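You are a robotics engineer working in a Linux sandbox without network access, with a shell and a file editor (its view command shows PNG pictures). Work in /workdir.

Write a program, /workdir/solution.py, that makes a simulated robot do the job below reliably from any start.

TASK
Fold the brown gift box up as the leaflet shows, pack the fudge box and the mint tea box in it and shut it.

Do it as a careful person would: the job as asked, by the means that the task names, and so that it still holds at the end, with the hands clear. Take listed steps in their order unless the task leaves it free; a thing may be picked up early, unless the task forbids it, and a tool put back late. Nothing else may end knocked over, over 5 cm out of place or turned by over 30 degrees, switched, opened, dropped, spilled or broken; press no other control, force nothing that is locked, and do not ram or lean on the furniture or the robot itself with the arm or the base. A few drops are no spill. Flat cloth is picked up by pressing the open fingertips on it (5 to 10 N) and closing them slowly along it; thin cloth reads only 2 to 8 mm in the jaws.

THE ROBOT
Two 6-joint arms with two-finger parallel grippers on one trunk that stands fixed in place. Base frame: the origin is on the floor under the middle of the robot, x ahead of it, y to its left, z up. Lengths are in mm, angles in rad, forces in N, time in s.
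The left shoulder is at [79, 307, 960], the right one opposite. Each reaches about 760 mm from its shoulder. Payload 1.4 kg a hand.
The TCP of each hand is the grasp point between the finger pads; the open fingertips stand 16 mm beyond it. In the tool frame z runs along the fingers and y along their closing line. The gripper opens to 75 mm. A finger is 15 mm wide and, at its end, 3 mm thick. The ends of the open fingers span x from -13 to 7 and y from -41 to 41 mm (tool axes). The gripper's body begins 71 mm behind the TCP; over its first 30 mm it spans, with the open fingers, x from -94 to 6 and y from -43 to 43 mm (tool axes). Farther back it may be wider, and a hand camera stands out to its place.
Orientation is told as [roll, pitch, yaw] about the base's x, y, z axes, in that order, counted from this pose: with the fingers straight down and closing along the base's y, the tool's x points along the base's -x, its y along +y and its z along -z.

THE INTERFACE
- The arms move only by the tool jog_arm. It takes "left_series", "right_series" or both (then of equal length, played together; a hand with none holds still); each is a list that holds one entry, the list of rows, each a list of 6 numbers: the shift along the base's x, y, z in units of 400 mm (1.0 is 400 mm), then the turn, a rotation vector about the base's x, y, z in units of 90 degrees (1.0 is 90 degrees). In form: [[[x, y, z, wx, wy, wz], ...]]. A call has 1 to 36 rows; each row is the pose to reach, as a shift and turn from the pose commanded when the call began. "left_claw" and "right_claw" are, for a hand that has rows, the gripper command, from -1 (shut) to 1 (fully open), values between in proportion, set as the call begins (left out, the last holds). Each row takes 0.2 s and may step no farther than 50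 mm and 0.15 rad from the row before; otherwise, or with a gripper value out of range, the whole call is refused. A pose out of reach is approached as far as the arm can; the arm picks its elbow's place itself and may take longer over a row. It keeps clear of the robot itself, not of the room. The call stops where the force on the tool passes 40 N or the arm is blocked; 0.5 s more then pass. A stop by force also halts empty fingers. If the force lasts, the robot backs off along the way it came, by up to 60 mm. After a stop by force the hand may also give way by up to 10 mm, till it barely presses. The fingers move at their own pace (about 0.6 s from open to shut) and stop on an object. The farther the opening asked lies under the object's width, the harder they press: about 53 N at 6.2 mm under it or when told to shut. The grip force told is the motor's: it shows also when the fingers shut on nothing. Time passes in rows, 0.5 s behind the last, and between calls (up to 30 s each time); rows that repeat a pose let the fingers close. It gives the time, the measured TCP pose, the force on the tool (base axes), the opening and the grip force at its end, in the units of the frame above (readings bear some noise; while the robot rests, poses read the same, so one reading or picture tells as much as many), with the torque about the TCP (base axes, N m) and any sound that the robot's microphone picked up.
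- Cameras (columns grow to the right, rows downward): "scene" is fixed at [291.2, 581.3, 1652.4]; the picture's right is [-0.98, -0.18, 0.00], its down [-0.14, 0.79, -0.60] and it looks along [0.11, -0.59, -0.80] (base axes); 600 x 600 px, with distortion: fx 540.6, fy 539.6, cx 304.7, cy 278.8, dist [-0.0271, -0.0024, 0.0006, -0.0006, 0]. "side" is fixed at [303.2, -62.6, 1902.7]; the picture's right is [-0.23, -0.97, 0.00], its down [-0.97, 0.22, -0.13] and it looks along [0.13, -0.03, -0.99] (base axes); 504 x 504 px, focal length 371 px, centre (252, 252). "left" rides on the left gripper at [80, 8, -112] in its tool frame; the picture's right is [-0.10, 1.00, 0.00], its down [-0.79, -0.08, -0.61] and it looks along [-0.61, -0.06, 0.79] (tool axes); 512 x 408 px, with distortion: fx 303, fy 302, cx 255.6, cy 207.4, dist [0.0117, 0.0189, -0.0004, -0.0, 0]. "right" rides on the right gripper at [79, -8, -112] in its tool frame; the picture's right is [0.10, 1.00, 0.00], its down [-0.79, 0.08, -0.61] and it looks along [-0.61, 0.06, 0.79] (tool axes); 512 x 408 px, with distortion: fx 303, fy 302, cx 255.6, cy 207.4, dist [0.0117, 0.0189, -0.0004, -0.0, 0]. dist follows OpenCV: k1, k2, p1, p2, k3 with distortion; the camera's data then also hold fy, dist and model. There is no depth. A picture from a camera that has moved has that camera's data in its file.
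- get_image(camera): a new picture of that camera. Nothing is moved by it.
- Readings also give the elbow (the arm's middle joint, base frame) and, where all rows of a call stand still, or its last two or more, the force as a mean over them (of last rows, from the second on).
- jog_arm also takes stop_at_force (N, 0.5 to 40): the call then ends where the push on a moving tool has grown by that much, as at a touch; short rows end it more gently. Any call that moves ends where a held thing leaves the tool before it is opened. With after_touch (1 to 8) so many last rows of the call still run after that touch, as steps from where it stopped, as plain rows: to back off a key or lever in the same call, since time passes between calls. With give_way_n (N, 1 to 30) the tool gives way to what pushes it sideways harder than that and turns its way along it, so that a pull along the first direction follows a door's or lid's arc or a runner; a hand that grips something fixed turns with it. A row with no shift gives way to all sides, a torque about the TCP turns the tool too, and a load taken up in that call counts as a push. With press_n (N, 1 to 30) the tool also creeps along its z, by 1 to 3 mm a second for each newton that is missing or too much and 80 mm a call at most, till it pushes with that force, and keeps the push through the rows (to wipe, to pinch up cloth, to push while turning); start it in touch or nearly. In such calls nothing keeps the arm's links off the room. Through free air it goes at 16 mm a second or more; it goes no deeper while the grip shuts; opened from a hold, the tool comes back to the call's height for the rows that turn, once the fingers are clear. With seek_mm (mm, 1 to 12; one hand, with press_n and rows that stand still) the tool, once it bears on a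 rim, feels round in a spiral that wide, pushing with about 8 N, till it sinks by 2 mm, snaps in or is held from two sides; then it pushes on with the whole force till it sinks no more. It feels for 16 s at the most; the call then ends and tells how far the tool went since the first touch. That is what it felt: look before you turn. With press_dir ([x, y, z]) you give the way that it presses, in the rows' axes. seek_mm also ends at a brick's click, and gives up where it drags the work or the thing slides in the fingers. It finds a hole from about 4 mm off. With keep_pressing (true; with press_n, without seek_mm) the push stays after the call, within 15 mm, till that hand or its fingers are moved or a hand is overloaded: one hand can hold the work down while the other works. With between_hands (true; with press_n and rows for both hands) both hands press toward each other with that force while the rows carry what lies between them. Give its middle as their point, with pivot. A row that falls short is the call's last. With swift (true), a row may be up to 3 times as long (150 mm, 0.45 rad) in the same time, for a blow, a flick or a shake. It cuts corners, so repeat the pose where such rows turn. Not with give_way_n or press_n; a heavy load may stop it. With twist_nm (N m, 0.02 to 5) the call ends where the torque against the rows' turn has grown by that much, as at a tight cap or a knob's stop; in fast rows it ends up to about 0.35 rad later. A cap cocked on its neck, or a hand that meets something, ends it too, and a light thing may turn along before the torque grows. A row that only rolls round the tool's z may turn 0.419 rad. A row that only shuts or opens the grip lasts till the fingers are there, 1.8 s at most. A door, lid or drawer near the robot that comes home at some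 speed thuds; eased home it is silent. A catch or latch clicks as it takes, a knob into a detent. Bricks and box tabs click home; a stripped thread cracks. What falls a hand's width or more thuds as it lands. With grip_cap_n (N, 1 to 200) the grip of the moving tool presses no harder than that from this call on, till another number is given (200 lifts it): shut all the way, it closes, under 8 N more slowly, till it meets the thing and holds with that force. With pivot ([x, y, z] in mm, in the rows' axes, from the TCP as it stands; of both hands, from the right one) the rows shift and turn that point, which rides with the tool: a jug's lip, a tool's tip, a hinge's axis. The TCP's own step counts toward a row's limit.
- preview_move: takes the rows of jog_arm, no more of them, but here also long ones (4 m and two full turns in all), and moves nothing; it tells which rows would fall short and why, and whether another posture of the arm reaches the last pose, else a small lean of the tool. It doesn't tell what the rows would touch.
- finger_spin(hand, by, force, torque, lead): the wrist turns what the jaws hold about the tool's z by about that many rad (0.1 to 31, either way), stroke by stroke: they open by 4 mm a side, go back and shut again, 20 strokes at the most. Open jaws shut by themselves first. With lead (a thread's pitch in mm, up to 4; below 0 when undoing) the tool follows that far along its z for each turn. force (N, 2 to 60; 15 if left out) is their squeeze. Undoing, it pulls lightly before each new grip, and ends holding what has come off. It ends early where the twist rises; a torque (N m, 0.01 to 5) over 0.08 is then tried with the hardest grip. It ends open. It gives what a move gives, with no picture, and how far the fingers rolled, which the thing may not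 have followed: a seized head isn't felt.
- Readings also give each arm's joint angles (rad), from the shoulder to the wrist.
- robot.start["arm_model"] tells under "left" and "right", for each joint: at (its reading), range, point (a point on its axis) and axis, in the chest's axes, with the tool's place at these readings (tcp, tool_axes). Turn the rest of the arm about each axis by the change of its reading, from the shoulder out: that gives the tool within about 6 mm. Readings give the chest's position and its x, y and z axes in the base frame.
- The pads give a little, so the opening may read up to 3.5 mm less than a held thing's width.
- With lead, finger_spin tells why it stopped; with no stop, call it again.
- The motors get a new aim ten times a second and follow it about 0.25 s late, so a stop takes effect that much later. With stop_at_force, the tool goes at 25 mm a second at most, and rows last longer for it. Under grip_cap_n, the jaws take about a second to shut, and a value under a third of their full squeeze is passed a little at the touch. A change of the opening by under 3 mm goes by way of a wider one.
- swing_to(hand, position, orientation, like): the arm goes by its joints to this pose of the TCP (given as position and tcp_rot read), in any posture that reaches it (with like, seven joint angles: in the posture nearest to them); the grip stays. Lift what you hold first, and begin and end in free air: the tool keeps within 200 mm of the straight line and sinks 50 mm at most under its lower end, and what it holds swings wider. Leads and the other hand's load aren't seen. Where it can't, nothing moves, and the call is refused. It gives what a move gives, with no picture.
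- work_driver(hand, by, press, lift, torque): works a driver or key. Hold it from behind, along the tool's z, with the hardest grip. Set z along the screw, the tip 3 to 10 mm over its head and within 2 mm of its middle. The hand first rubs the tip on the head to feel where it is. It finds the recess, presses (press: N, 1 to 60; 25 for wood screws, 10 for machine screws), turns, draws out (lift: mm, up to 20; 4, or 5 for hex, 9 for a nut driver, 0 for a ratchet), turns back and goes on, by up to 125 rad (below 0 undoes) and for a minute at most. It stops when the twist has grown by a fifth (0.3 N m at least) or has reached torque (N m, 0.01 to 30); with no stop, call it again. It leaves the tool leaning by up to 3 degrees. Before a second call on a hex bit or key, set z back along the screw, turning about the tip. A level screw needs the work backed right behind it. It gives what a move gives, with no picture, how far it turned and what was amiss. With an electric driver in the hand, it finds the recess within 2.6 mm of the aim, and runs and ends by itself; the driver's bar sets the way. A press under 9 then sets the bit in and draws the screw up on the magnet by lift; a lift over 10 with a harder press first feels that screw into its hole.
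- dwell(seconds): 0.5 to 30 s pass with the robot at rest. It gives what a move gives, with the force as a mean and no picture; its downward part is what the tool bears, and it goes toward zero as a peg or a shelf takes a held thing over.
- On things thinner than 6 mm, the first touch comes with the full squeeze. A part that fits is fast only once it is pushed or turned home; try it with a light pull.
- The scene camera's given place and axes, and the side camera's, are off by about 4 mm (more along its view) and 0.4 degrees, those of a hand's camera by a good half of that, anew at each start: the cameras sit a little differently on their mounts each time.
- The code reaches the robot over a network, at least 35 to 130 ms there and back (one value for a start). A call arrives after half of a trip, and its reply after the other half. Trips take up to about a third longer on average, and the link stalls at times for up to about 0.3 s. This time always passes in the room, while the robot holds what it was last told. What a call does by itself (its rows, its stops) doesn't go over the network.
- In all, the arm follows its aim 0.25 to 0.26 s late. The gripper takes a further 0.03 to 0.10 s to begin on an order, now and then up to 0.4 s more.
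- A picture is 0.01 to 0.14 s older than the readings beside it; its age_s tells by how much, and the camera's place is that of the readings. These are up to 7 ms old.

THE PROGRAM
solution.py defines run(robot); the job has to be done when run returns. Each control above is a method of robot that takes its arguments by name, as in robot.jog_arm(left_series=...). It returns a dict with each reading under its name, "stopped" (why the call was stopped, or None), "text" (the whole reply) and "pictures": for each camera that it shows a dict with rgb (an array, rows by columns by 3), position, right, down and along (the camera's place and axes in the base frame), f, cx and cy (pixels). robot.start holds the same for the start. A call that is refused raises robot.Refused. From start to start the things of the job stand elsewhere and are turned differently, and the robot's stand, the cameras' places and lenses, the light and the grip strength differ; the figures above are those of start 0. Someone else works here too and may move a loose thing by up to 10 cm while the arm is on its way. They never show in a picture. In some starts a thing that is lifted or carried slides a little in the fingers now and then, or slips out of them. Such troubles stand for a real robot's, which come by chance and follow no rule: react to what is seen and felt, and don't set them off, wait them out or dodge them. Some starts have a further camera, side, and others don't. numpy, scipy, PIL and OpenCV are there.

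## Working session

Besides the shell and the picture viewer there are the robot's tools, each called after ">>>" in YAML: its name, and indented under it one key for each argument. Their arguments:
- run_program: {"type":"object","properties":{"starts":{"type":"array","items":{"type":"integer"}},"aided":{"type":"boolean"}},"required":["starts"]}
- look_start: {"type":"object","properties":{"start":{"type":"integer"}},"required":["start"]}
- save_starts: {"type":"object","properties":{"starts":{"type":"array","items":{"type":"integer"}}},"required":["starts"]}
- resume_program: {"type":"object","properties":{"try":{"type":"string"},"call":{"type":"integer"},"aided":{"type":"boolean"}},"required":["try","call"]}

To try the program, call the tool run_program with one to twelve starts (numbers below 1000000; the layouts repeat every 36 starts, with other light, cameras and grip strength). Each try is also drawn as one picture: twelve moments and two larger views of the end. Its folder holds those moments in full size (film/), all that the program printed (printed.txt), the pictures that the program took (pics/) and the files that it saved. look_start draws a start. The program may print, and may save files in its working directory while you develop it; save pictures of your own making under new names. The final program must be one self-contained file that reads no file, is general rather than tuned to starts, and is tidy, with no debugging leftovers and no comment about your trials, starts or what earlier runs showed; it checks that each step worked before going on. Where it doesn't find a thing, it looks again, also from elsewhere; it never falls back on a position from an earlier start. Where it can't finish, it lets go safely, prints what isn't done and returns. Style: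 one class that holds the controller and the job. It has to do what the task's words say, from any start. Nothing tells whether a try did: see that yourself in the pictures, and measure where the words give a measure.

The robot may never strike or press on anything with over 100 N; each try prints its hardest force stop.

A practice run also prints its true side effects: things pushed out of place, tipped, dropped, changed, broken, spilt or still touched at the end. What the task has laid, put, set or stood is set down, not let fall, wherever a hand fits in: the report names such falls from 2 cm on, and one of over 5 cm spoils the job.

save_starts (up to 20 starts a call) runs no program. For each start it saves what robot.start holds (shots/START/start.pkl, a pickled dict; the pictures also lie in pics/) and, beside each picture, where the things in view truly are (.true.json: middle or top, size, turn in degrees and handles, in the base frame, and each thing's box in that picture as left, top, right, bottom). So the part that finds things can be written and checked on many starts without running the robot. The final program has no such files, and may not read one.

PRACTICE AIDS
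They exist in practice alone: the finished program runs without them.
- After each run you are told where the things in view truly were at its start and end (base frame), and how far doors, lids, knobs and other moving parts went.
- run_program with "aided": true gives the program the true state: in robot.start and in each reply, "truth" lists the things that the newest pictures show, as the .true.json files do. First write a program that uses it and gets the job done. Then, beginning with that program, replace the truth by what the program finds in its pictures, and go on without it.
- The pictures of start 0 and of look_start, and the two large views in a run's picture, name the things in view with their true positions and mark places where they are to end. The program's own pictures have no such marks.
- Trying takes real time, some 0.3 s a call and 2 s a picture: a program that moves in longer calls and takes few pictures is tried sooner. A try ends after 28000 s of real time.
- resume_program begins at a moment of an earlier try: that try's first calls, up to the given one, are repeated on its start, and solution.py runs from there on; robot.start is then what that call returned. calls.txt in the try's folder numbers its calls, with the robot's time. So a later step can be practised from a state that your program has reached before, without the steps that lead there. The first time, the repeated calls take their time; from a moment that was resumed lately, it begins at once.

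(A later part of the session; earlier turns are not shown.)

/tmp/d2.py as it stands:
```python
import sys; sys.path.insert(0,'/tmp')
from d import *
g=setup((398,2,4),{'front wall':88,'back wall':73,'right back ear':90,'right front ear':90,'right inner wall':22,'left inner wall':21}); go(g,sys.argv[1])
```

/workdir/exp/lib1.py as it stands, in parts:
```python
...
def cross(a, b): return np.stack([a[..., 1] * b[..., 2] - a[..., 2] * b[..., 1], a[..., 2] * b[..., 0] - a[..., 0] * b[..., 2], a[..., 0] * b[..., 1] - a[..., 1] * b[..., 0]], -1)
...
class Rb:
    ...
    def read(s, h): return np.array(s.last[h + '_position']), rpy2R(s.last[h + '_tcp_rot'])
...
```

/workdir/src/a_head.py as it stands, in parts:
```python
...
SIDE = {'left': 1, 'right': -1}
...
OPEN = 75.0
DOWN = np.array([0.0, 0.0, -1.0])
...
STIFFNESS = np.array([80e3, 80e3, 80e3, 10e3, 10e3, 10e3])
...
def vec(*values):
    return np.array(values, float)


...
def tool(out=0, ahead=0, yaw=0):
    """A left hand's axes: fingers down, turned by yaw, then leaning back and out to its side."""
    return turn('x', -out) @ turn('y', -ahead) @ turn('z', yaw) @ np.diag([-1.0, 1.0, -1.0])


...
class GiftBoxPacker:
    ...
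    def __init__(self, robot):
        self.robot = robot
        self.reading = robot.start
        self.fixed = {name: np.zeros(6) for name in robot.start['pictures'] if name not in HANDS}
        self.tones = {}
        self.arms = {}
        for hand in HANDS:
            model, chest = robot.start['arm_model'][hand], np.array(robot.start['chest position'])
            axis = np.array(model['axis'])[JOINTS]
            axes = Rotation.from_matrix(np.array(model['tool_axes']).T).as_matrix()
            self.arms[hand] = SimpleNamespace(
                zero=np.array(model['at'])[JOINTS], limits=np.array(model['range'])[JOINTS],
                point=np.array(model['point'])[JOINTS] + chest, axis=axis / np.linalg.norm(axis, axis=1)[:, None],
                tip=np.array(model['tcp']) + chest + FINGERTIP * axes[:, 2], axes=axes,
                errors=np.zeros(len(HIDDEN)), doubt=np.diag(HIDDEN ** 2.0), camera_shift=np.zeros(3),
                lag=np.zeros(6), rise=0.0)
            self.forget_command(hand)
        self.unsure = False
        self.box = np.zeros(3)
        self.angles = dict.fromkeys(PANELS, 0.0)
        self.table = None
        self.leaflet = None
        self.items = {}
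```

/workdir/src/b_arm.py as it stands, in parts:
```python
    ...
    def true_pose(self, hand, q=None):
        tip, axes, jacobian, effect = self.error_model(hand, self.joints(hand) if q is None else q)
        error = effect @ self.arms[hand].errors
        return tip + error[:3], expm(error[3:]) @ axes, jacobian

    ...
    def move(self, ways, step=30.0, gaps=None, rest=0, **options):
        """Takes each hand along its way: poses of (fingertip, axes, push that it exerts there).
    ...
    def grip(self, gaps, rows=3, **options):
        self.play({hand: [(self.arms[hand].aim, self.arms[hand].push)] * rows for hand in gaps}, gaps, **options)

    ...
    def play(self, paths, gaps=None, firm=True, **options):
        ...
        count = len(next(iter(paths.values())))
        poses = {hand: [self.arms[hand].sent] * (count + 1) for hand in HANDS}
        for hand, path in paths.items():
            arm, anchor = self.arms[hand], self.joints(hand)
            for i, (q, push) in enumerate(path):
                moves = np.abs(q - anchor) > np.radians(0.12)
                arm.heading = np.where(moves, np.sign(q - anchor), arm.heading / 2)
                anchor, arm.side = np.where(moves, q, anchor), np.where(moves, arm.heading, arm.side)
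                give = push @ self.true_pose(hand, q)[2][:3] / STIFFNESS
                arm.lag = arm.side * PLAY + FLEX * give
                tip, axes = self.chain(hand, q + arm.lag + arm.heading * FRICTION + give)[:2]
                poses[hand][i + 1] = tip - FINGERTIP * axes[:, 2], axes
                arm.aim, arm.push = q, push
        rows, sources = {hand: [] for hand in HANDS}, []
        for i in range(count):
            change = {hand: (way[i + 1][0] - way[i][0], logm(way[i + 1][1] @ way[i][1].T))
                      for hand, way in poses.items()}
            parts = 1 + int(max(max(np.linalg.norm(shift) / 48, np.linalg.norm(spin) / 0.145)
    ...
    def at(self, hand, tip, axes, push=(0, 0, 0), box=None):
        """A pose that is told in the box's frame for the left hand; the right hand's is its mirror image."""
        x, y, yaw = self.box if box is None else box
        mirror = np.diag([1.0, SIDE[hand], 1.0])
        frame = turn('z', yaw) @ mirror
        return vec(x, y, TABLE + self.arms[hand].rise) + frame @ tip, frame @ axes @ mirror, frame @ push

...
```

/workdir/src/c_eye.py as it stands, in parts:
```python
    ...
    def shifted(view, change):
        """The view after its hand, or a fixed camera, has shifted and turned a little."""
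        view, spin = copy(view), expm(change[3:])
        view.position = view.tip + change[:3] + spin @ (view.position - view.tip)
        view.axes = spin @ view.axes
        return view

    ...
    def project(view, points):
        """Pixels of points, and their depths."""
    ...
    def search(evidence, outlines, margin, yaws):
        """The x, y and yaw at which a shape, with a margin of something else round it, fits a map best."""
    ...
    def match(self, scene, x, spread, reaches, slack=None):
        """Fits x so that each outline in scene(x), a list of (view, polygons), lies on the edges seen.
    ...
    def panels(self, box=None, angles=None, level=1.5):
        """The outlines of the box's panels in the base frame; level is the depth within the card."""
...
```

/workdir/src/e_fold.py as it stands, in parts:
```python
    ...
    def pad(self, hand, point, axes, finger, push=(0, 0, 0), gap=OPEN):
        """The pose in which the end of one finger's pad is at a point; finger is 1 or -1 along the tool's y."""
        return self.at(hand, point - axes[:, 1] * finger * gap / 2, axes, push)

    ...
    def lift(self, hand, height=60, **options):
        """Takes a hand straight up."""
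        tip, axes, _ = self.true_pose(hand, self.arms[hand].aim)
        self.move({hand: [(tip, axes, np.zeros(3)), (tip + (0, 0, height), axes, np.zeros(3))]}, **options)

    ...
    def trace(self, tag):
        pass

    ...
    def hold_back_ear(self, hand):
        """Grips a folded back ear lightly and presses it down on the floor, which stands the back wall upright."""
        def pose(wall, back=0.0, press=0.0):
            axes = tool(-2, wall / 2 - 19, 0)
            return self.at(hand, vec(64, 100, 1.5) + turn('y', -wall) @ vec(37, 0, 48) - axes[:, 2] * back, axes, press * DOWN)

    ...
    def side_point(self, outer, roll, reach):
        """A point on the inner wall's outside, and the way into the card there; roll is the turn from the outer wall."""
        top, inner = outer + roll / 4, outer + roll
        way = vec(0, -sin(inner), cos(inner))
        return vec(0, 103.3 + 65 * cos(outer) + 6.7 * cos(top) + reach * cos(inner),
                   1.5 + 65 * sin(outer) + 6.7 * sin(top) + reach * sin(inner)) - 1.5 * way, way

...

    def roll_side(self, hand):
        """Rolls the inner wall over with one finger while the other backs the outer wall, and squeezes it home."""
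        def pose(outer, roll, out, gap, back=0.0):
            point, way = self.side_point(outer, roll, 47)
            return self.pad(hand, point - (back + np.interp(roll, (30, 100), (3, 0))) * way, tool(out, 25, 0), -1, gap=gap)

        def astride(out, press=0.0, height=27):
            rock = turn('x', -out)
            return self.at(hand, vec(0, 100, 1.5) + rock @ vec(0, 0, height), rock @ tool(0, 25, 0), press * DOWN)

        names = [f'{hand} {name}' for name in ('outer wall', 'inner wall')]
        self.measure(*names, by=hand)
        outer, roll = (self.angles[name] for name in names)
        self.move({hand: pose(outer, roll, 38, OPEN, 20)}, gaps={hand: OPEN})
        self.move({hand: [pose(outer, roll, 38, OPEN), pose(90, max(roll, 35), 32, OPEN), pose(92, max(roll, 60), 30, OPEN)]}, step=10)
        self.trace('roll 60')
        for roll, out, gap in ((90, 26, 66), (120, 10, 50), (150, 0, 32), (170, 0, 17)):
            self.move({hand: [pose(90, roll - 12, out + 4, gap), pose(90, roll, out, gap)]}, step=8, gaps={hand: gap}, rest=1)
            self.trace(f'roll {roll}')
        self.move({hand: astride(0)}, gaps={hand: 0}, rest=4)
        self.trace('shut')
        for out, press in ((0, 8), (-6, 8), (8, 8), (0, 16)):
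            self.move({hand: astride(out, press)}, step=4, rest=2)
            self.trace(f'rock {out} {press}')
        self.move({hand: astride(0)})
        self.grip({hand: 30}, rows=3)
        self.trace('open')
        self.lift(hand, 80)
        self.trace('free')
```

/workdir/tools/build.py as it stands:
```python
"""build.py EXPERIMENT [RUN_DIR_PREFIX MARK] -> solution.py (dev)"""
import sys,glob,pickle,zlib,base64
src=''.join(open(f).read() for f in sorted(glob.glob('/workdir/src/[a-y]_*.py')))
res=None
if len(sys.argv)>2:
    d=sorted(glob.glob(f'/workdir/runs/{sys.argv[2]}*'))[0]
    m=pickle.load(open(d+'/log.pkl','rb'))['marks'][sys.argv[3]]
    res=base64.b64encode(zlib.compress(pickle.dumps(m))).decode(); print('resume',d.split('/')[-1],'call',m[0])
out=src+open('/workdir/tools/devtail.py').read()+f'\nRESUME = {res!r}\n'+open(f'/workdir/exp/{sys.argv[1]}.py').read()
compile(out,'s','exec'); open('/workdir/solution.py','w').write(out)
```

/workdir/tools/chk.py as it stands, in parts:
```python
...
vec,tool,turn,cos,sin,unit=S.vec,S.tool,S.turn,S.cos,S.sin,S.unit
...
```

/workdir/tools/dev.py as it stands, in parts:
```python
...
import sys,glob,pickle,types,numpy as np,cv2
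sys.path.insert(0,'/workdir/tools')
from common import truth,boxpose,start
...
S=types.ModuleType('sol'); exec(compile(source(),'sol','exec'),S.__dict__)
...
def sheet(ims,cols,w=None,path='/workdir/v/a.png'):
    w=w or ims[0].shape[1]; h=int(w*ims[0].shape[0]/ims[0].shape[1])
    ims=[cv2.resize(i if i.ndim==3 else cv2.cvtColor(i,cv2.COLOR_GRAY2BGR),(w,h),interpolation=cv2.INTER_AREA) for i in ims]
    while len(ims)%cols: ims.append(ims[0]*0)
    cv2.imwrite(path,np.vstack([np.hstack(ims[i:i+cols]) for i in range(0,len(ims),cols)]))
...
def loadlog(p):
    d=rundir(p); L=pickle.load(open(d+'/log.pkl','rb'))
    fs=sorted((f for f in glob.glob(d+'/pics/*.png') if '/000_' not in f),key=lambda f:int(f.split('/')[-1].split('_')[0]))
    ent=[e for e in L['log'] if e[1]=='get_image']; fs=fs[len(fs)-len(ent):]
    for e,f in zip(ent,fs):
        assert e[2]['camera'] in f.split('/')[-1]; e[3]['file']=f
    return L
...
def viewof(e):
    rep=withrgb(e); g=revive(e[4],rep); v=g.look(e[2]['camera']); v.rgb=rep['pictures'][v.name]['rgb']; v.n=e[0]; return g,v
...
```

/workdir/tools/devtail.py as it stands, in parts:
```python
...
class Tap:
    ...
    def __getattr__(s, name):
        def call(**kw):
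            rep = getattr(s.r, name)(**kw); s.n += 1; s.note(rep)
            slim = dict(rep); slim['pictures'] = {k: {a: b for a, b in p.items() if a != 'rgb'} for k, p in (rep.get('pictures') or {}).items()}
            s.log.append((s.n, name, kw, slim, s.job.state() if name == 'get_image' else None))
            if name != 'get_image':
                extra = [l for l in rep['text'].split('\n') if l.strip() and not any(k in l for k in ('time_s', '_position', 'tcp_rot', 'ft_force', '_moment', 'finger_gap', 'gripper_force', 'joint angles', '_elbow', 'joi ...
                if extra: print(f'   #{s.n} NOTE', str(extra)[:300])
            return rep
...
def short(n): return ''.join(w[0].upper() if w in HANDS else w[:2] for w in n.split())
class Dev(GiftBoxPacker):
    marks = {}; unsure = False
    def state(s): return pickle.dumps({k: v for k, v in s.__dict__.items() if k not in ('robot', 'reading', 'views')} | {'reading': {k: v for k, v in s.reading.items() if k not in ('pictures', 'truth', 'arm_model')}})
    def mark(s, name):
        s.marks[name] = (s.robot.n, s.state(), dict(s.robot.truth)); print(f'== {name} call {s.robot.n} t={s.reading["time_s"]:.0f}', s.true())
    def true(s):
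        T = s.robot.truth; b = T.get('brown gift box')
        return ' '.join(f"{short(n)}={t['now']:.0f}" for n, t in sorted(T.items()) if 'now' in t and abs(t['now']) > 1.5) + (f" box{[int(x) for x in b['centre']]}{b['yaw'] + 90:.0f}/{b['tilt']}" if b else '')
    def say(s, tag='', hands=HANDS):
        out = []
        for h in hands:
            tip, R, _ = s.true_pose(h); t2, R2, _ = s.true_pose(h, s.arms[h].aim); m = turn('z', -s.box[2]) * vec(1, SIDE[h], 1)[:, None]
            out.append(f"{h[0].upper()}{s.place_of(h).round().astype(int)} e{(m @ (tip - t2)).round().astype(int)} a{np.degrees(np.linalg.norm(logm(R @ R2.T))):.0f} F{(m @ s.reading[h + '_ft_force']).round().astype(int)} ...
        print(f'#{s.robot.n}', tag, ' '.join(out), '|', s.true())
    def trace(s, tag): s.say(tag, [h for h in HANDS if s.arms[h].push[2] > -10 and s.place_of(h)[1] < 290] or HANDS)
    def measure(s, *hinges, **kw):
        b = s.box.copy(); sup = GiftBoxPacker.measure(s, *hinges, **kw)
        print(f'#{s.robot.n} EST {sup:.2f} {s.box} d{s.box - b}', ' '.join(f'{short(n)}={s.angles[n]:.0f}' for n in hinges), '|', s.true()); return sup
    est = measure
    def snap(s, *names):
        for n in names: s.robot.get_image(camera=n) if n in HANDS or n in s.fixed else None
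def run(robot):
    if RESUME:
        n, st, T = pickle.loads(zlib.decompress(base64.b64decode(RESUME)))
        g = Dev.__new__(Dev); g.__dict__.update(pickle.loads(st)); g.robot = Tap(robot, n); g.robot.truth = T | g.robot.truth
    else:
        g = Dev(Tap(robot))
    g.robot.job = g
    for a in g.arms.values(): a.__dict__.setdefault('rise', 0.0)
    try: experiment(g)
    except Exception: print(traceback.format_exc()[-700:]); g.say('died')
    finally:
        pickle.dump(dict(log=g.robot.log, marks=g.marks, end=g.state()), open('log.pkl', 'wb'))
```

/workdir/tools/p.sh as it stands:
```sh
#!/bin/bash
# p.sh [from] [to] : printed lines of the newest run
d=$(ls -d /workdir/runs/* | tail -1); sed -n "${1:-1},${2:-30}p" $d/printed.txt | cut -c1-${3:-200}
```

View /workdir/v/a.png

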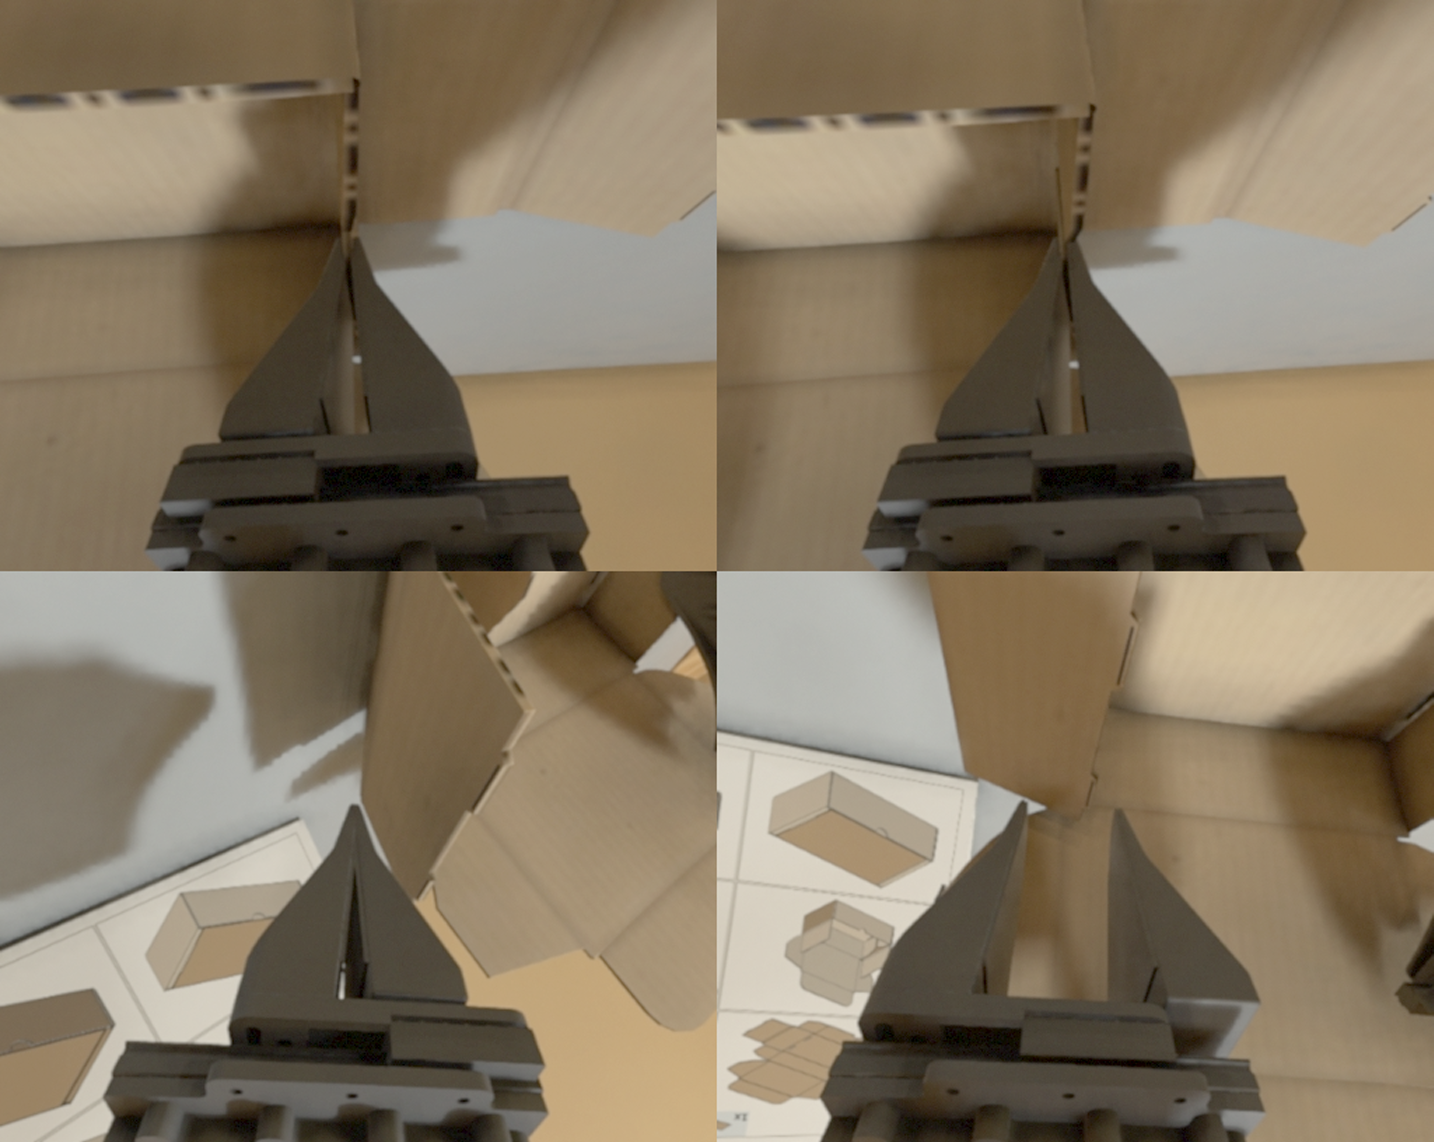

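```bash
cd /workdir && python3 - <<'E'
p='src/b_arm.py'; s=open(p).read()
s=s.replace('''                give = push @ self.true_pose(hand, q)[2][:3] / STIFFNESS
''','''                _, axes, jacobian = self.true_pose(hand, q)
                give = np.r_[push, np.cross(axes @ arm.bears, push)] @ jacobian / STIFFNESS
''')
open(p,'w').write(s)
p='src/a_head.py'; s=open(p).read()
s=s.replace("lag=np.zeros(6), rise=0.0)","lag=np.zeros(6), rise=0.0, bears=np.zeros(3))")
s=s.replace("APEX = ","THROAT = np.array([7.0, 0.0, -78.0])  # the bar that spans the fingers' roots\nAPEX = ")
open(p,'w').write(s)
p='tools/devtail.py'; s=open(p).read()
s=s.replace("a.__dict__.setdefault('rise', 0.0)","a.__dict__.setdefault('rise', 0.0); a.__dict__.setdefault('bears', np.zeros(3))")
open(p,'w').write(s)
p='src/e_fold.py'; s=open(p).read()
s=s.replace("axes = tool(-2, wall / 2 - 19, 0)","axes = tool(-2, 0.75 * wall - 37, 0)")
a=s.index('    def roll_side(self')
s=s[:a]+'''    def roll_side(self, hand):
        """Rolls the inner wall over with one finger while the other backs the outer wall, and presses it home."""
        def pose(outer, roll, out, gap, back=0.0):
            point, way = self.side_point(outer, roll, 47)
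            axes = tool(out, np.interp(roll, (60, 150), (28, 45)), 0)
            return self.pad(hand, point + (15, 0, 0) - (back + np.interp(roll, (30, 100), (3, 0))) * way, axes, -1, gap=gap)

        def astride(top, press=0.0):
            axes = tool(0, 45, 0)
            return self.at(hand, vec(-32, 100, top) - axes @ THROAT, axes, press * DOWN)

        names = [f'{hand} {name}' for name in ('outer wall', 'inner wall')]
        self.measure(*names, by=hand)
        outer, roll = (self.angles[name] for name in names)
        self.move({hand: pose(outer, roll, 38, OPEN, 20)}, gaps={hand: OPEN})
        self.move({hand: [pose(outer, roll, 38, OPEN), pose(90, max(roll, 35), 32, OPEN), pose(92, max(roll, 60), 30, OPEN)]}, step=10)
        self.trace('roll 60')
        for roll, out, gap in ((90, 26, 66), (120, 10, 50), (150, 0, 32), (170, 0, 17)):
            self.move({hand: [pose(90, roll - 12, out + 4, gap), pose(90, roll, out, gap)]}, step=8, gaps={hand: gap}, rest=1)
            self.trace(f'roll {roll}')
        self.move({hand: astride(76)}, gaps={hand: 11}, rest=2)
        self.trace('loose')
        self.arms[hand].bears = THROAT
        for press in (8, 16, 24, 30):
            self.move({hand: astride(69, press)}, step=4, rest=2)
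            self.trace(f'press {press}')
        self.grip({hand: 0}, rows=4)
        self.trace('shut')
        self.move({hand: astride(69)})
        self.arms[hand].bears = np.zeros(3)
        self.grip({hand: 30}, rows=3)
        self.trace('open')
        self.lift(hand, 80)
        self.trace('free')
'''
open(p,'w').write(s)
E
cat > exp/i3.py <<'E'
def experiment(g):
    g.hold_back_ear('left')
    g.angles['back wall'] = 88; g.angles['lid'] = -3
    g.mark('held')
    g.roll_side('right')
    g.snap('left', 'right', 'scene')
    g.mark('side')
E
sed -i "s/g=setup.*/g=setup((405,2,4),{'front wall':86,'back wall':70,'right back ear':90,'right front ear':90,'left back ear':90,'left front ear':90,'right outer wall':49,'right inner wall':22,'left inner wall':21}); go(g,sys.argv[1])/" /tmp/d2.py
python3 /tmp/d2.py i3 | sed 's/[lr].f[+-]\/[LR]\(ba\|fr\)ea,\? \?//g' | grep -v ': *$' | head -22; python3 tools/build.py i3 040 raised
```

```text
call 1 hover<setup : joint 7 r4
call 7 roll_side<experiment : r.f+/Rinwa, r.f-/Rinwa
call 8 roll_side<experiment : r.f-/Rinwa, 
call 16 roll_side<experiment : trunk 26 r.cam/cmd, 
call 17 grip<roll_side : trunk 26 r.cam/cmd, 
call 19 grip<roll_side : r.f-/Rouwa
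call 20 lift<roll_side : r.f-/Rouwa, 
frames 15 secs 37.6
resume 040_start14 call 229
```

>>> resume_program:
  try: "040_start14"
  call: 229
  aided: true

```text
start 14: the program ran to its end; ended at 436 s after 29 calls; force stops 0; side effects: welcome box left back ear is still touched; picture: runs/041_start14/film.png
truly, at the start (base frame, mm): brown gift box middle [305.0, -44.0, 741.0], turned -75.0 degrees; fudge box middle [209.0, 333.0, 750.0], turned -4.0 degrees; brown gift box inside top [309.0, -43.0, 743.0], turned -75.0 degrees; mint tea box middle [247.0, -374.0, 750.0], turned 145.0 degrees; brown gift box left outer wall middle [268.0, 87.0, 741.0], turned to 0.0 degrees (shut 90.0, open 0.0); brown gift box left back ear middle [362.0, 105.0, 741.0], turned to 0.0 degrees (shut 90.0, open 0.0); brown gift box left wall top middle [259.0, 122.0, 741.0], turned to 0.0 degrees (shut 90.0, open 0.0); brown gift box left inner wall middle [249.0, 156.0, 741.0], turned to 0.0 degrees (shut 90.0, open 0.0); brown gift box back wall middle [398.0, -18.0, 741.0], turned to -0.0 degrees (shut 90.0, open 0.0); brown gift box left front ear middle [179.0, 55.0, 741.0], turned to -0.0 degrees (shut 90.0, open 0.0); brown gift box left lid wing middle [459.0, 119.0, 741.0], turned to 0.0 degrees (shut 90.0, open 0.0); brown gift box right front ear middle [247.0, -193.0, 741.0], turned to -0.0 degrees (shut 90.0, open 0.0); brown gift box right outer wall middle [341.0, -175.0, 741.0], turned to 0.0 degrees (shut 90.0, open 0.0); brown gift box right wall top middle [351.0, -210.0, 741.0], turned to 0.0 degrees (shut 90.0, open 0.0); brown gift box front wall middle [212.0, -70.0, 741.0], turned to 0.0 degrees (shut 90.0, open 0.0); brown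 gift box lid middle [489.0, 7.0, 741.0], turned to -0.0 degrees (shut 90.0, open 0.0)
truly, at the end (base frame, mm): brown gift box middle [411.0, 2.0, 742.0], turned -85.0 degrees; fudge box middle [209.0, 333.0, 750.0], turned -4.0 degrees; brown gift box inside top [415.0, 2.0, 743.0], turned -85.0 degrees; mint tea box middle [247.0, -374.0, 750.0], turned 145.0 degrees; brown gift box left back ear middle [439.0, 104.0, 774.0], turned to 91.3 degrees (shut 90.0, open 0.0); brown gift box left front ear middle [365.0, 97.0, 775.0], turned to 93.0 degrees (shut 90.0, open 0.0); brown gift box right inner wall middle [420.0, -110.0, 807.0], turned to 74.3 degrees (shut 90.0, open 0.0); brown gift box right lid wing middle [489.0, -108.0, 870.0], turned to 0.0 degrees (shut 90.0, open 0.0); brown gift box left outer wall middle [400.0, 138.0, 742.0], turned to 0.2 degrees (shut 90.0, open 0.0); brown gift box right wall top middle [423.0, -141.0, 796.0], turned to 39.7 degrees (shut 90.0, open 0.0); brown gift box right back ear middle [455.0, -95.0, 774.0], turned to 89.3 degrees (shut 90.0, open 0.0); brown gift box left wall top middle [397.0, 173.0, 742.0], turned to 0.5 degrees (shut 90.0, open 0.0); brown gift box right outer wall middle [421.0, -121.0, 767.0], turned to 51.7 degrees (shut 90.0, open 0.0); brown gift box right front ear middle [382.0, -101.0, 775.0], turned to 89.2 degrees (shut 90.0, open 0.0); brown gift box left lid wing middle [470.0, 124.0, 870.0], turned to 1.0 degrees (shut 90.0, open 0.0); brown gift box lid middle [480.0, 8.0, 869.0], turned to 0.1 degrees (shut 90.0, open 0.0)
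truly, parts that move: brown gift box left outer wall turns from 90 (shut) to 0 (open) degrees: 0 at the start, 0 to 0.2 on the way, 0.2 at the end; brown gift box left back ear turns from 90 (shut) to 0 (open) degrees: 0 at the start, 0 to 92.4 on the way, 91.3 at the end; brown gift box left wall top turns from 90 (shut) to 0 (open) degrees: 0 at the start, 0 to 0.5 on the way, 0.5 at the end; brown gift box left inner wall turns from 90 (shut) to 0 (open) degrees: 0 at the start, 0 to 20.6 on the way, 20.5 at the end; brown gift box back wall turns from 90 (shut) to 0 (open) degrees: -0 at the start, -0 to 87.6 on the way, 87.6 at the end; brown gift box left front ear turns from 90 (shut) to 0 (open) degrees: -0 at the start, -0 to 93.2 on the way, 93 at the end; brown gift box left lid wing turns from 90 (shut) to 0 (open) degrees: 0 at the start, 0 to 1.1 on the way, 1 at the end; brown gift box right front ear turns from 90 (shut) to 0 (open) degrees: -0 at the start, -0 to 106.8 on the way, 89.2 at the end
 53] e[ 4 -2  7] a1 F[0 1 3] g50.4 | bawa=86 frwa=86 Lbaea=92 Lfrea=93 Linwa=20 Rbaea=91 Rfrea=94 Rinwa=103 Rouwa=90 Rwato=12 box[407, 2, 742]4/0
#242 roll 150 R[19 90 38] e[ 4 -1  6] a1 F[0 1 2] g35.1 | bawa=87 frwa=86 Lbaea=92 Lfrea=93 Linwa=20 Rbaea=90 Rfrea=90 Rinwa=136 Rouwa=89 Rwato=8 box[407, 3, 742]4/0
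   #243 NOTE ['stopped in row 4 (right hand): the held thing left the tool; the commanded pose is now the measured one']
#244 roll 170 R[21 98 35] e[ 6  0 10] a2 F[-1  0  5] g17.0 | bawa=87 frwa=86 Lbaea=92 Lfrea=93 Linwa=20 Rbaea=90 Rfrea=90 Rinwa=128 Rouwa=90 Rwato=38 box[408, 3, 741]4/0
#245 loose R[ 27 100  32] e[-1  0  7] a1 F[-4  2  4] g11.9 | bawa=87 frwa=86 Lbaea=91 Lfrea=93 Linwa=20 Rbaea=90 Rfrea=90 Rinwa=124 Rouwa=90 Rwato=50 box[410, 2, 741]5/0
   #246 NOTE ['stopped in row 4 (right hand): the held thing left the tool; the commanded pose is now the measured one']
   #247 NOTE ['stopped in row 2 (right hand): the held thing left the tool; the commanded pose is now the measured one']
#248 press 8 R[ 29 101  20] e[1 1 1] a0 F[-3  1 12] g11.1 | bawa=87 frwa=86 Lbaea=91 Lfrea=93 Linwa=20 Rbaea=90 Rfrea=90 Rinwa=118 Rouwa=90 Rwato=60 box[411, 2, 741]5/0
#249 press 16 L[19 97 40] e[ 4 -1  3] a2 F[-3  1 16] g2.3 R[ 30 101  21] e[2 1 2] a0 F[ 0  0 16] g11.0 | bawa=87 frwa=86 Lbaea=91 Lfrea=93 Linwa=20 Rbaea=90 Rfrea=90 Rinwa=113 Rouwa=90 Rwato=65 box[411, 2, 741]5/0
#250 press 24 L[20 97 40] e[ 4 -2  3] a2 F[-3  2 16] g2.3 R[ 28 102  19] e[0 2 1] a1 F[ 0  1 25] g11.0 | bawa=87 frwa=86 Lbaea=91 Lfrea=93 Linwa=20 Rbaea=90 Rfrea=90 Rinwa=109 Rouwa=90 Rwato=69 box[411, 2, 741]5/0
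#251 press 30 L[19 97 40] e[ 4 -1  2] a2 F[-3  1 17] g2.3 R[ 28 103  16] e[-1  3 -2] a1 F[-1  1 31] g11.1 | bawa=87 frwa=86 Lbaea=91 Lfrea=93 Linwa=20 Rbaea=90 Rfrea=90 Rinwa=109 Rouwa=90 Rwato=69 box[411, 2, 741]5/0
#252 shut L[19 97 40] e[ 4 -1  2] a2 F[-3  0 16] g2.3 R[ 26 103  16] e[-2  3 -3] a1 F[ 2  0 28] g8.6 | bawa=87 frwa=86 Lbaea=91 Lfrea=93 Linwa=20 Rbaea=90 Rfrea=90 Rinwa=110 Rouwa=90 Rwato=70 box[411, 2, 741]5/0
#254 open R[30 97 21] e[ 2 -3  2] a1 F[0 0 0] g29.8 | bawa=88 frwa=86 Lbaea=91 Lfrea=93 Linwa=20 Rbaea=90 Rfrea=90 Rinwa=105 Rouwa=89 Rwato=59 box[411, 2, 742]5/0
#255 free R[ 34  97 106] e[ 6 -3  7] a2 F[0 0 0] g29.7 | bawa=88 frwa=86 Lbaea=91 Lfrea=93 Linwa=20 Rbaea=89 Rfrea=89 Rinwa=74 Rouwa=52 Rwato=40 box[411, 2, 742]5/0
== side call 258 t=435 bawa=88 frwa=86 Lbaea=91 Lfrea=93 Linwa=20 Rbaea=89 Rfrea=89 Rinwa=74 Rouwa=52 Rwato=40 box[411, 2, 742]5/0
```

```bash
cd /workdir && tools/p.sh 1 10 230
```

```text
#232 ear gripped L[ 32 100  51] e[ 0  0 -2] a0 F[-1  0  0] g2.1 R[ -4 184  86] e[2 1 2] a1 F[ 0  0 -2] g0.0 | bawa=69 frwa=86 Lbaea=92 Lfrea=93 Linwa=20 Rbaea=90 Rfrea=94 Rinwa=23 Rouwa=49 box[409, 4, 742]3/0
#233 ear held R[ -3 184  86] e[3 1 3] a1 F[ 0  0 -1] g0.0 | bawa=86 frwa=86 Lbaea=92 Lfrea=93 Linwa=20 Rbaea=90 Rfrea=94 Rinwa=23 Rouwa=49 box[407, 2, 742]4/0
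== held call 233 t=404 bawa=86 frwa=86 Lbaea=92 Lfrea=93 Linwa=20 Rbaea=90 Rfrea=94 Rinwa=23 Rouwa=49 box[407, 2, 742]4/0
#237 EST 0.58 [408.1   7.3   3.7] d[-2.   1.8 -1. ] Rouwa=52 Rinwa=15 | bawa=86 frwa=86 Lbaea=92 Lfrea=93 Linwa=20 Rbaea=90 Rfrea=94 Rinwa=23 Rouwa=49 box[407, 2, 742]4/0
#239 roll 60 R[12 97 76] e[-3  6 -3] a1 F[-3  4  2] g74.3 | bawa=86 frwa=86 Lbaea=92 Lfrea=93 Linwa=20 Rbaea=91 Rfrea=94 Rinwa=52 Rouwa=90 Rwato=15 box[407, 2, 742]4/0
#240 roll 90 R[17 82 66] e[ 2 -1  6] a1 F[0 1 2] g66.4 | bawa=86 frwa=86 Lbaea=92 Lfrea=93 Linwa=20 Rbaea=92 Rfrea=94 Rinwa=74 Rouwa=90 Rwato=13 box[407, 2, 742]4/0
#241 roll 120 R[19 81 53] e[ 4 -2  7] a1 F[0 1 3] g50.4 | bawa=86 frwa=86 Lbaea=92 Lfrea=93 Linwa=20 Rbaea=91 Rfrea=94 Rinwa=103 Rouwa=90 Rwato=12 box[407, 2, 742]4/0
#242 roll 150 R[19 90 38] e[ 4 -1  6] a1 F[0 1 2] g35.1 | bawa=87 frwa=86 Lbaea=92 Lfrea=93 Linwa=20 Rbaea=90 Rfrea=90 Rinwa=136 Rouwa=89 Rwato=8 box[407, 3, 742]4/0
   #243 NOTE ['stopped in row 4 (right hand): the held thing left the tool; the commanded pose is now the measured one']
#244 roll 170 R[21 98 35] e[ 6  0 10] a2 F[-1  0  5] g17.0 | bawa=87 frwa=86 Lbaea=92 Lfrea=93 Linwa=20 Rbaea=90 Rfrea=90 Rinwa=128 Rouwa=90 Rwato=38 box[408, 3, 741]4/0
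```

```bash
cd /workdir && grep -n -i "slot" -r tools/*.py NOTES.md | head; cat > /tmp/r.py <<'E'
import sys; sys.path.insert(0,'/workdir/tools')
from chk import *
L=loadlog('029'); E=[e for e in L['log'] if e[1]=='get_image' and e[2]['camera'] in S.HANDS]
print(len(E),[e[0] for e in E])
ims=[]
k=6
for e in E[4:22]:
    g,v=viewof(e); s=S.SIDE[v.name]
    ch,_,sup=g.match(lambda x:[(g.shifted(v,x),g.panels(level=3))],np.zeros(6),vec(5,5,5,.02,.02,.02),(10,6,4,3,3)); v2=g.shifted(v,ch)
    U,V=np.meshgrid(np.arange(-70,70,1/k),np.arange(85,115,1/k))
    P=np.dstack([U,s*V,U*0+3])@turn('z',g.box[2]).T+(*g.box[:2],740)
    q,d=g.project(v2,P); im=cv2.remap(v.rgb[...,::-1].copy(),q[...,0].astype(np.float32),q[...,1].astype(np.float32),cv2.INTER_CUBIC)
    for vv in (90,95,100,105): cv2.line(im,(0,int((vv-85)*k)),(40,int((vv-85)*k)),(255,255,0),1); cv2.line(im,(380,int((vv-85)*k)),(460,int((vv-85)*k)),(255,255,0),1)
    cv2.putText(im,f'{e[0]} {v.name} {sup:.2f} d{d.mean():.0f}',(50,170),0,.6,(0,255,255),1)
    if sup>.6 and d.mean()<300: ims.append(im)
sheet(ims[:10],2)
E
python3 /tmp/r.py
```

```text
4 [57, 58, 63, 64]Traceback (most recent call last):
  File "/tmp/r.py", line 16, in <module>
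    sheet(ims[:10],2)
    ~~~~~^^^^^^^^^^^^
  File "/workdir/tools/dev.py", line 12, in sheet
    w=w or ims[0].shape[1]; h=int(w*ims[0].shape[0]/ims[0].shape[1])
           ~~~^^^
IndexError: list index out of range
```

View /workdir/v/a.png

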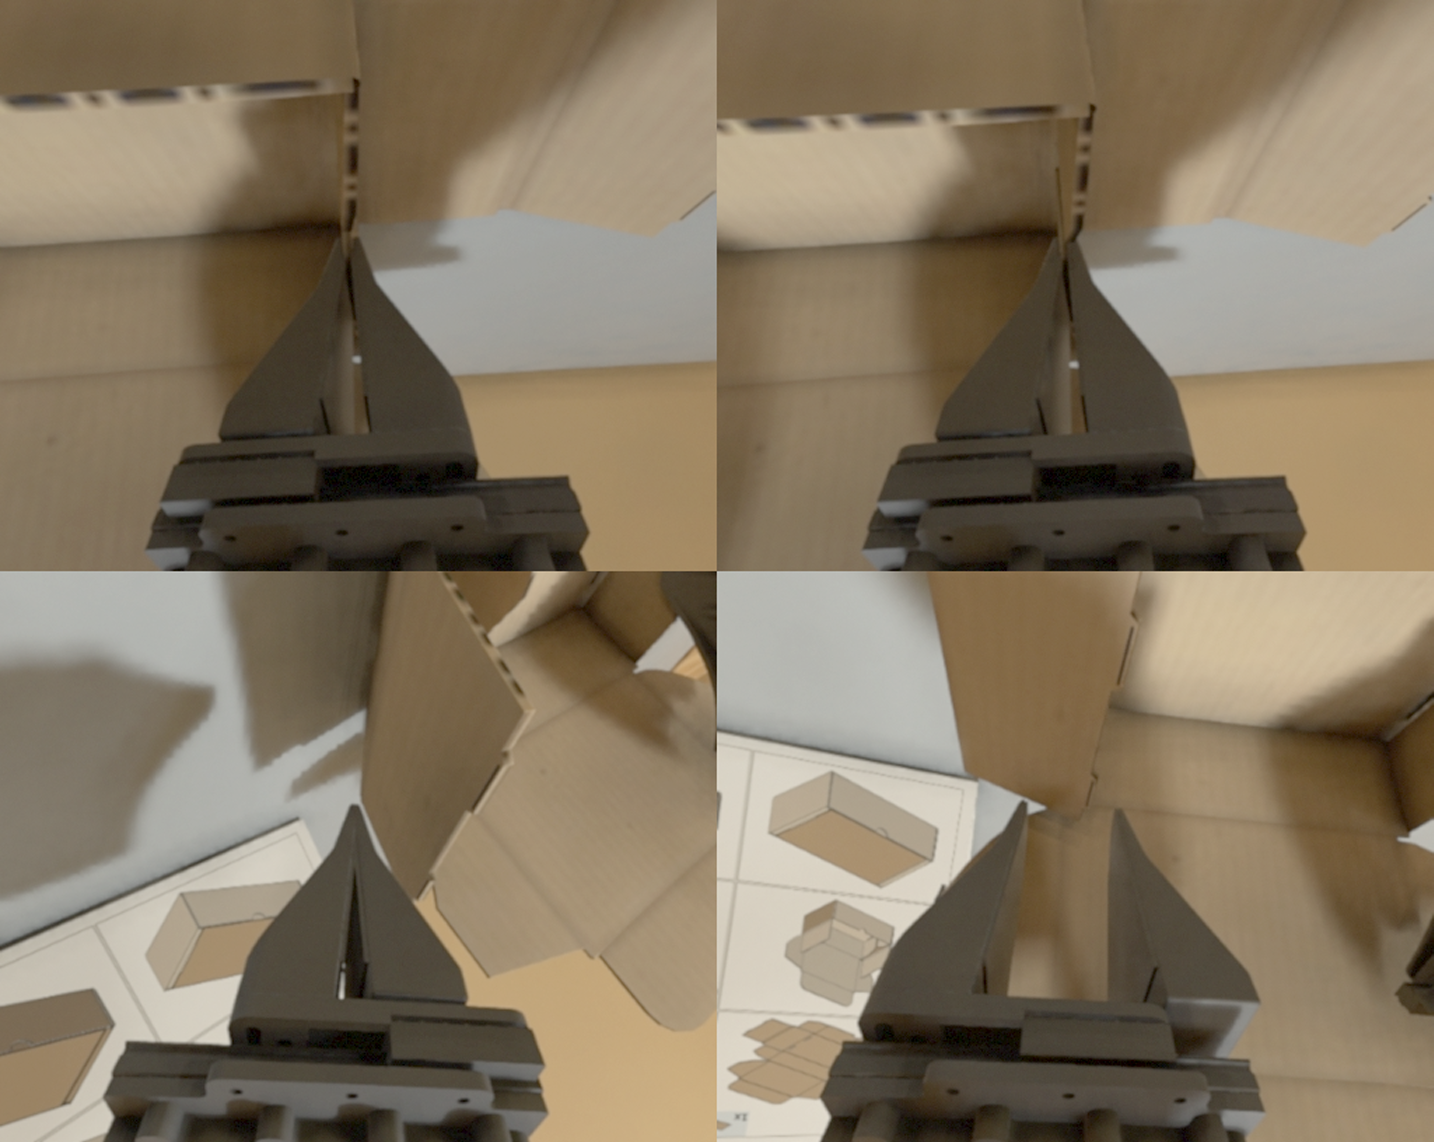

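```bash
cd /workdir && ls runs | tr '\n' ' '; sed -i "s/loadlog('029')/loadlog('017')/; s/E\[4:22\]/E[2:22]/" /tmp/r.py; python3 /tmp/r.py
```

```text
003_start0 004_start0 005_start0 005_start6 006_start0 007_start0 008_start0 009_start0 010_start0 011_start14 011_start28 011_start3 011_start5 012_start14 013_start14 014_start14 015_start14 016_start14 017_start14 018_start14 019_start14 020_start14 021_start14 022_start14 023_start14 024_start14 025_start14 026_start14 027_start14 028_start14 029_start14 030_start14 031_start14 032_start14 033_start14 034_start14 035_start14 036_start14 037_start14 038_start14 039_start14 040_start14 041_start14 30 [2, 3, 7, 8, 10, 11, 13, 14, 16, 17, 19, 20, 22, 23, 25, 26, 28, 29, 31, 32, 34, 35, 37, 38, 45, 46, 52, 53, 62, 63]
```

View /workdir/v/a.png

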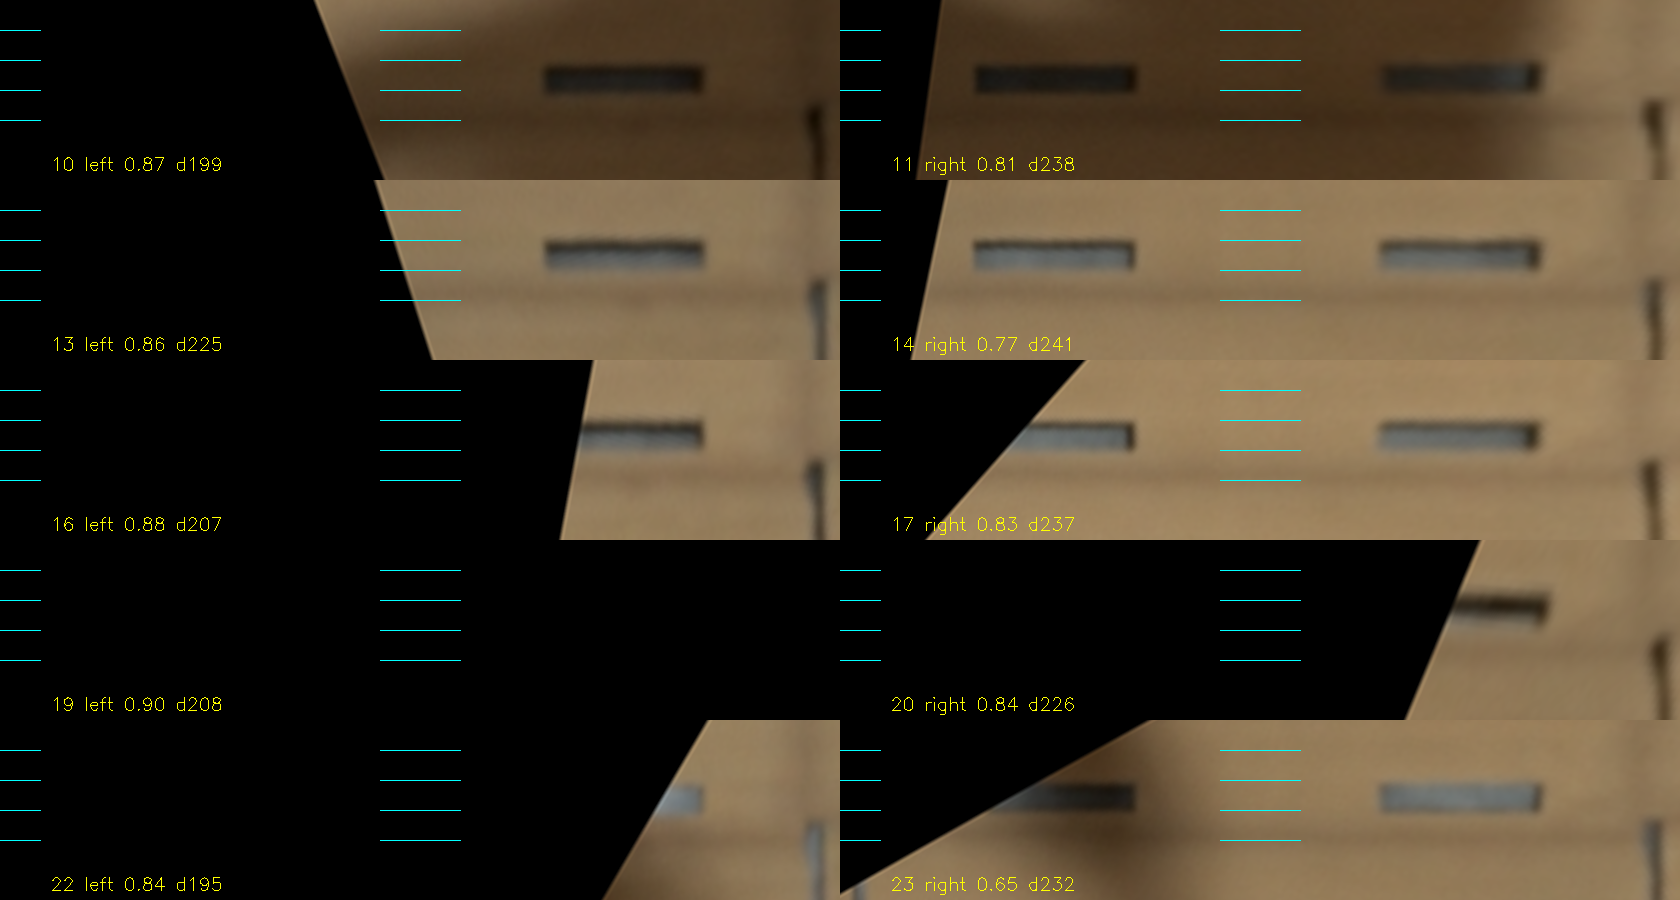

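```bash
cd /workdir && python3 - <<'E'
p='src/e_fold.py'; s=open(p).read()
a=s.index("        def astride(top"); b=s.index("        names = [f'{hand} {name}' for name in ('outer wall'")
s=s[:a]+s[b:]
a=s.index("        self.move({hand: astride(76)}")
s=s[:a]+'''
    def press_home(self, hand):
        def astride(top, press=0.0):
            axes = tool(0, 45, 0)
            return self.at(hand, vec(-32, 100, top) - axes @ THROAT, axes, press * DOWN)

        self.move({hand: astride(76)}, gaps={hand: 9.3}, rest=2)
        self.trace('loose')
        self.arms[hand].bears = THROAT
        for press in (16, 24, 32):
            self.move({hand: astride(69, press)}, step=4, rest=2)
            self.trace(f'press {press}')
        for gap in (8.6, 7.8, 7):
            self.move({hand: astride(69, 32)}, gaps={hand: gap}, rest=6)
            self.trace(f'gap {gap} {self.reading[hand + "_gripper_force"]}')
        self.move({hand: astride(69)})
        self.arms[hand].bears = np.zeros(3)
        self.grip({hand: 30}, rows=3)
        self.trace('open')
        self.lift(hand, 80)
        self.trace('free')
'''
open(p,'w').write(s)
p='tools/devtail.py'; s=open(p).read()
s=s.replace("""f"{short(n)}={t['now']:.0f}" for n, t in sorted(T.items()) if 'now' in t and abs(t['now']) > 1.5)""","""f"{short(n)}={t['now']:.{s.fine}f}" for n, t in sorted(T.items()) if 'now' in t and abs(t['now']) > 1.5 and re.search(s.only, n))""").replace("marks = {}; unsure = False","marks = {}; unsure = False; fine = 0; only = ''")
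open(p,'w').write(s)
E
cat > exp/i3.py <<'E'
def experiment(g):
    Dev.only = 'right (outer|inner|wall)|k wall'; Dev.fine = 1
    g.roll_side('right')
    g.mark('rolled')
    g.press_home('right')
    g.mark('side')
E
python3 tools/build.py i3 041 held
```

```text
resume 041_start14 call 233
```

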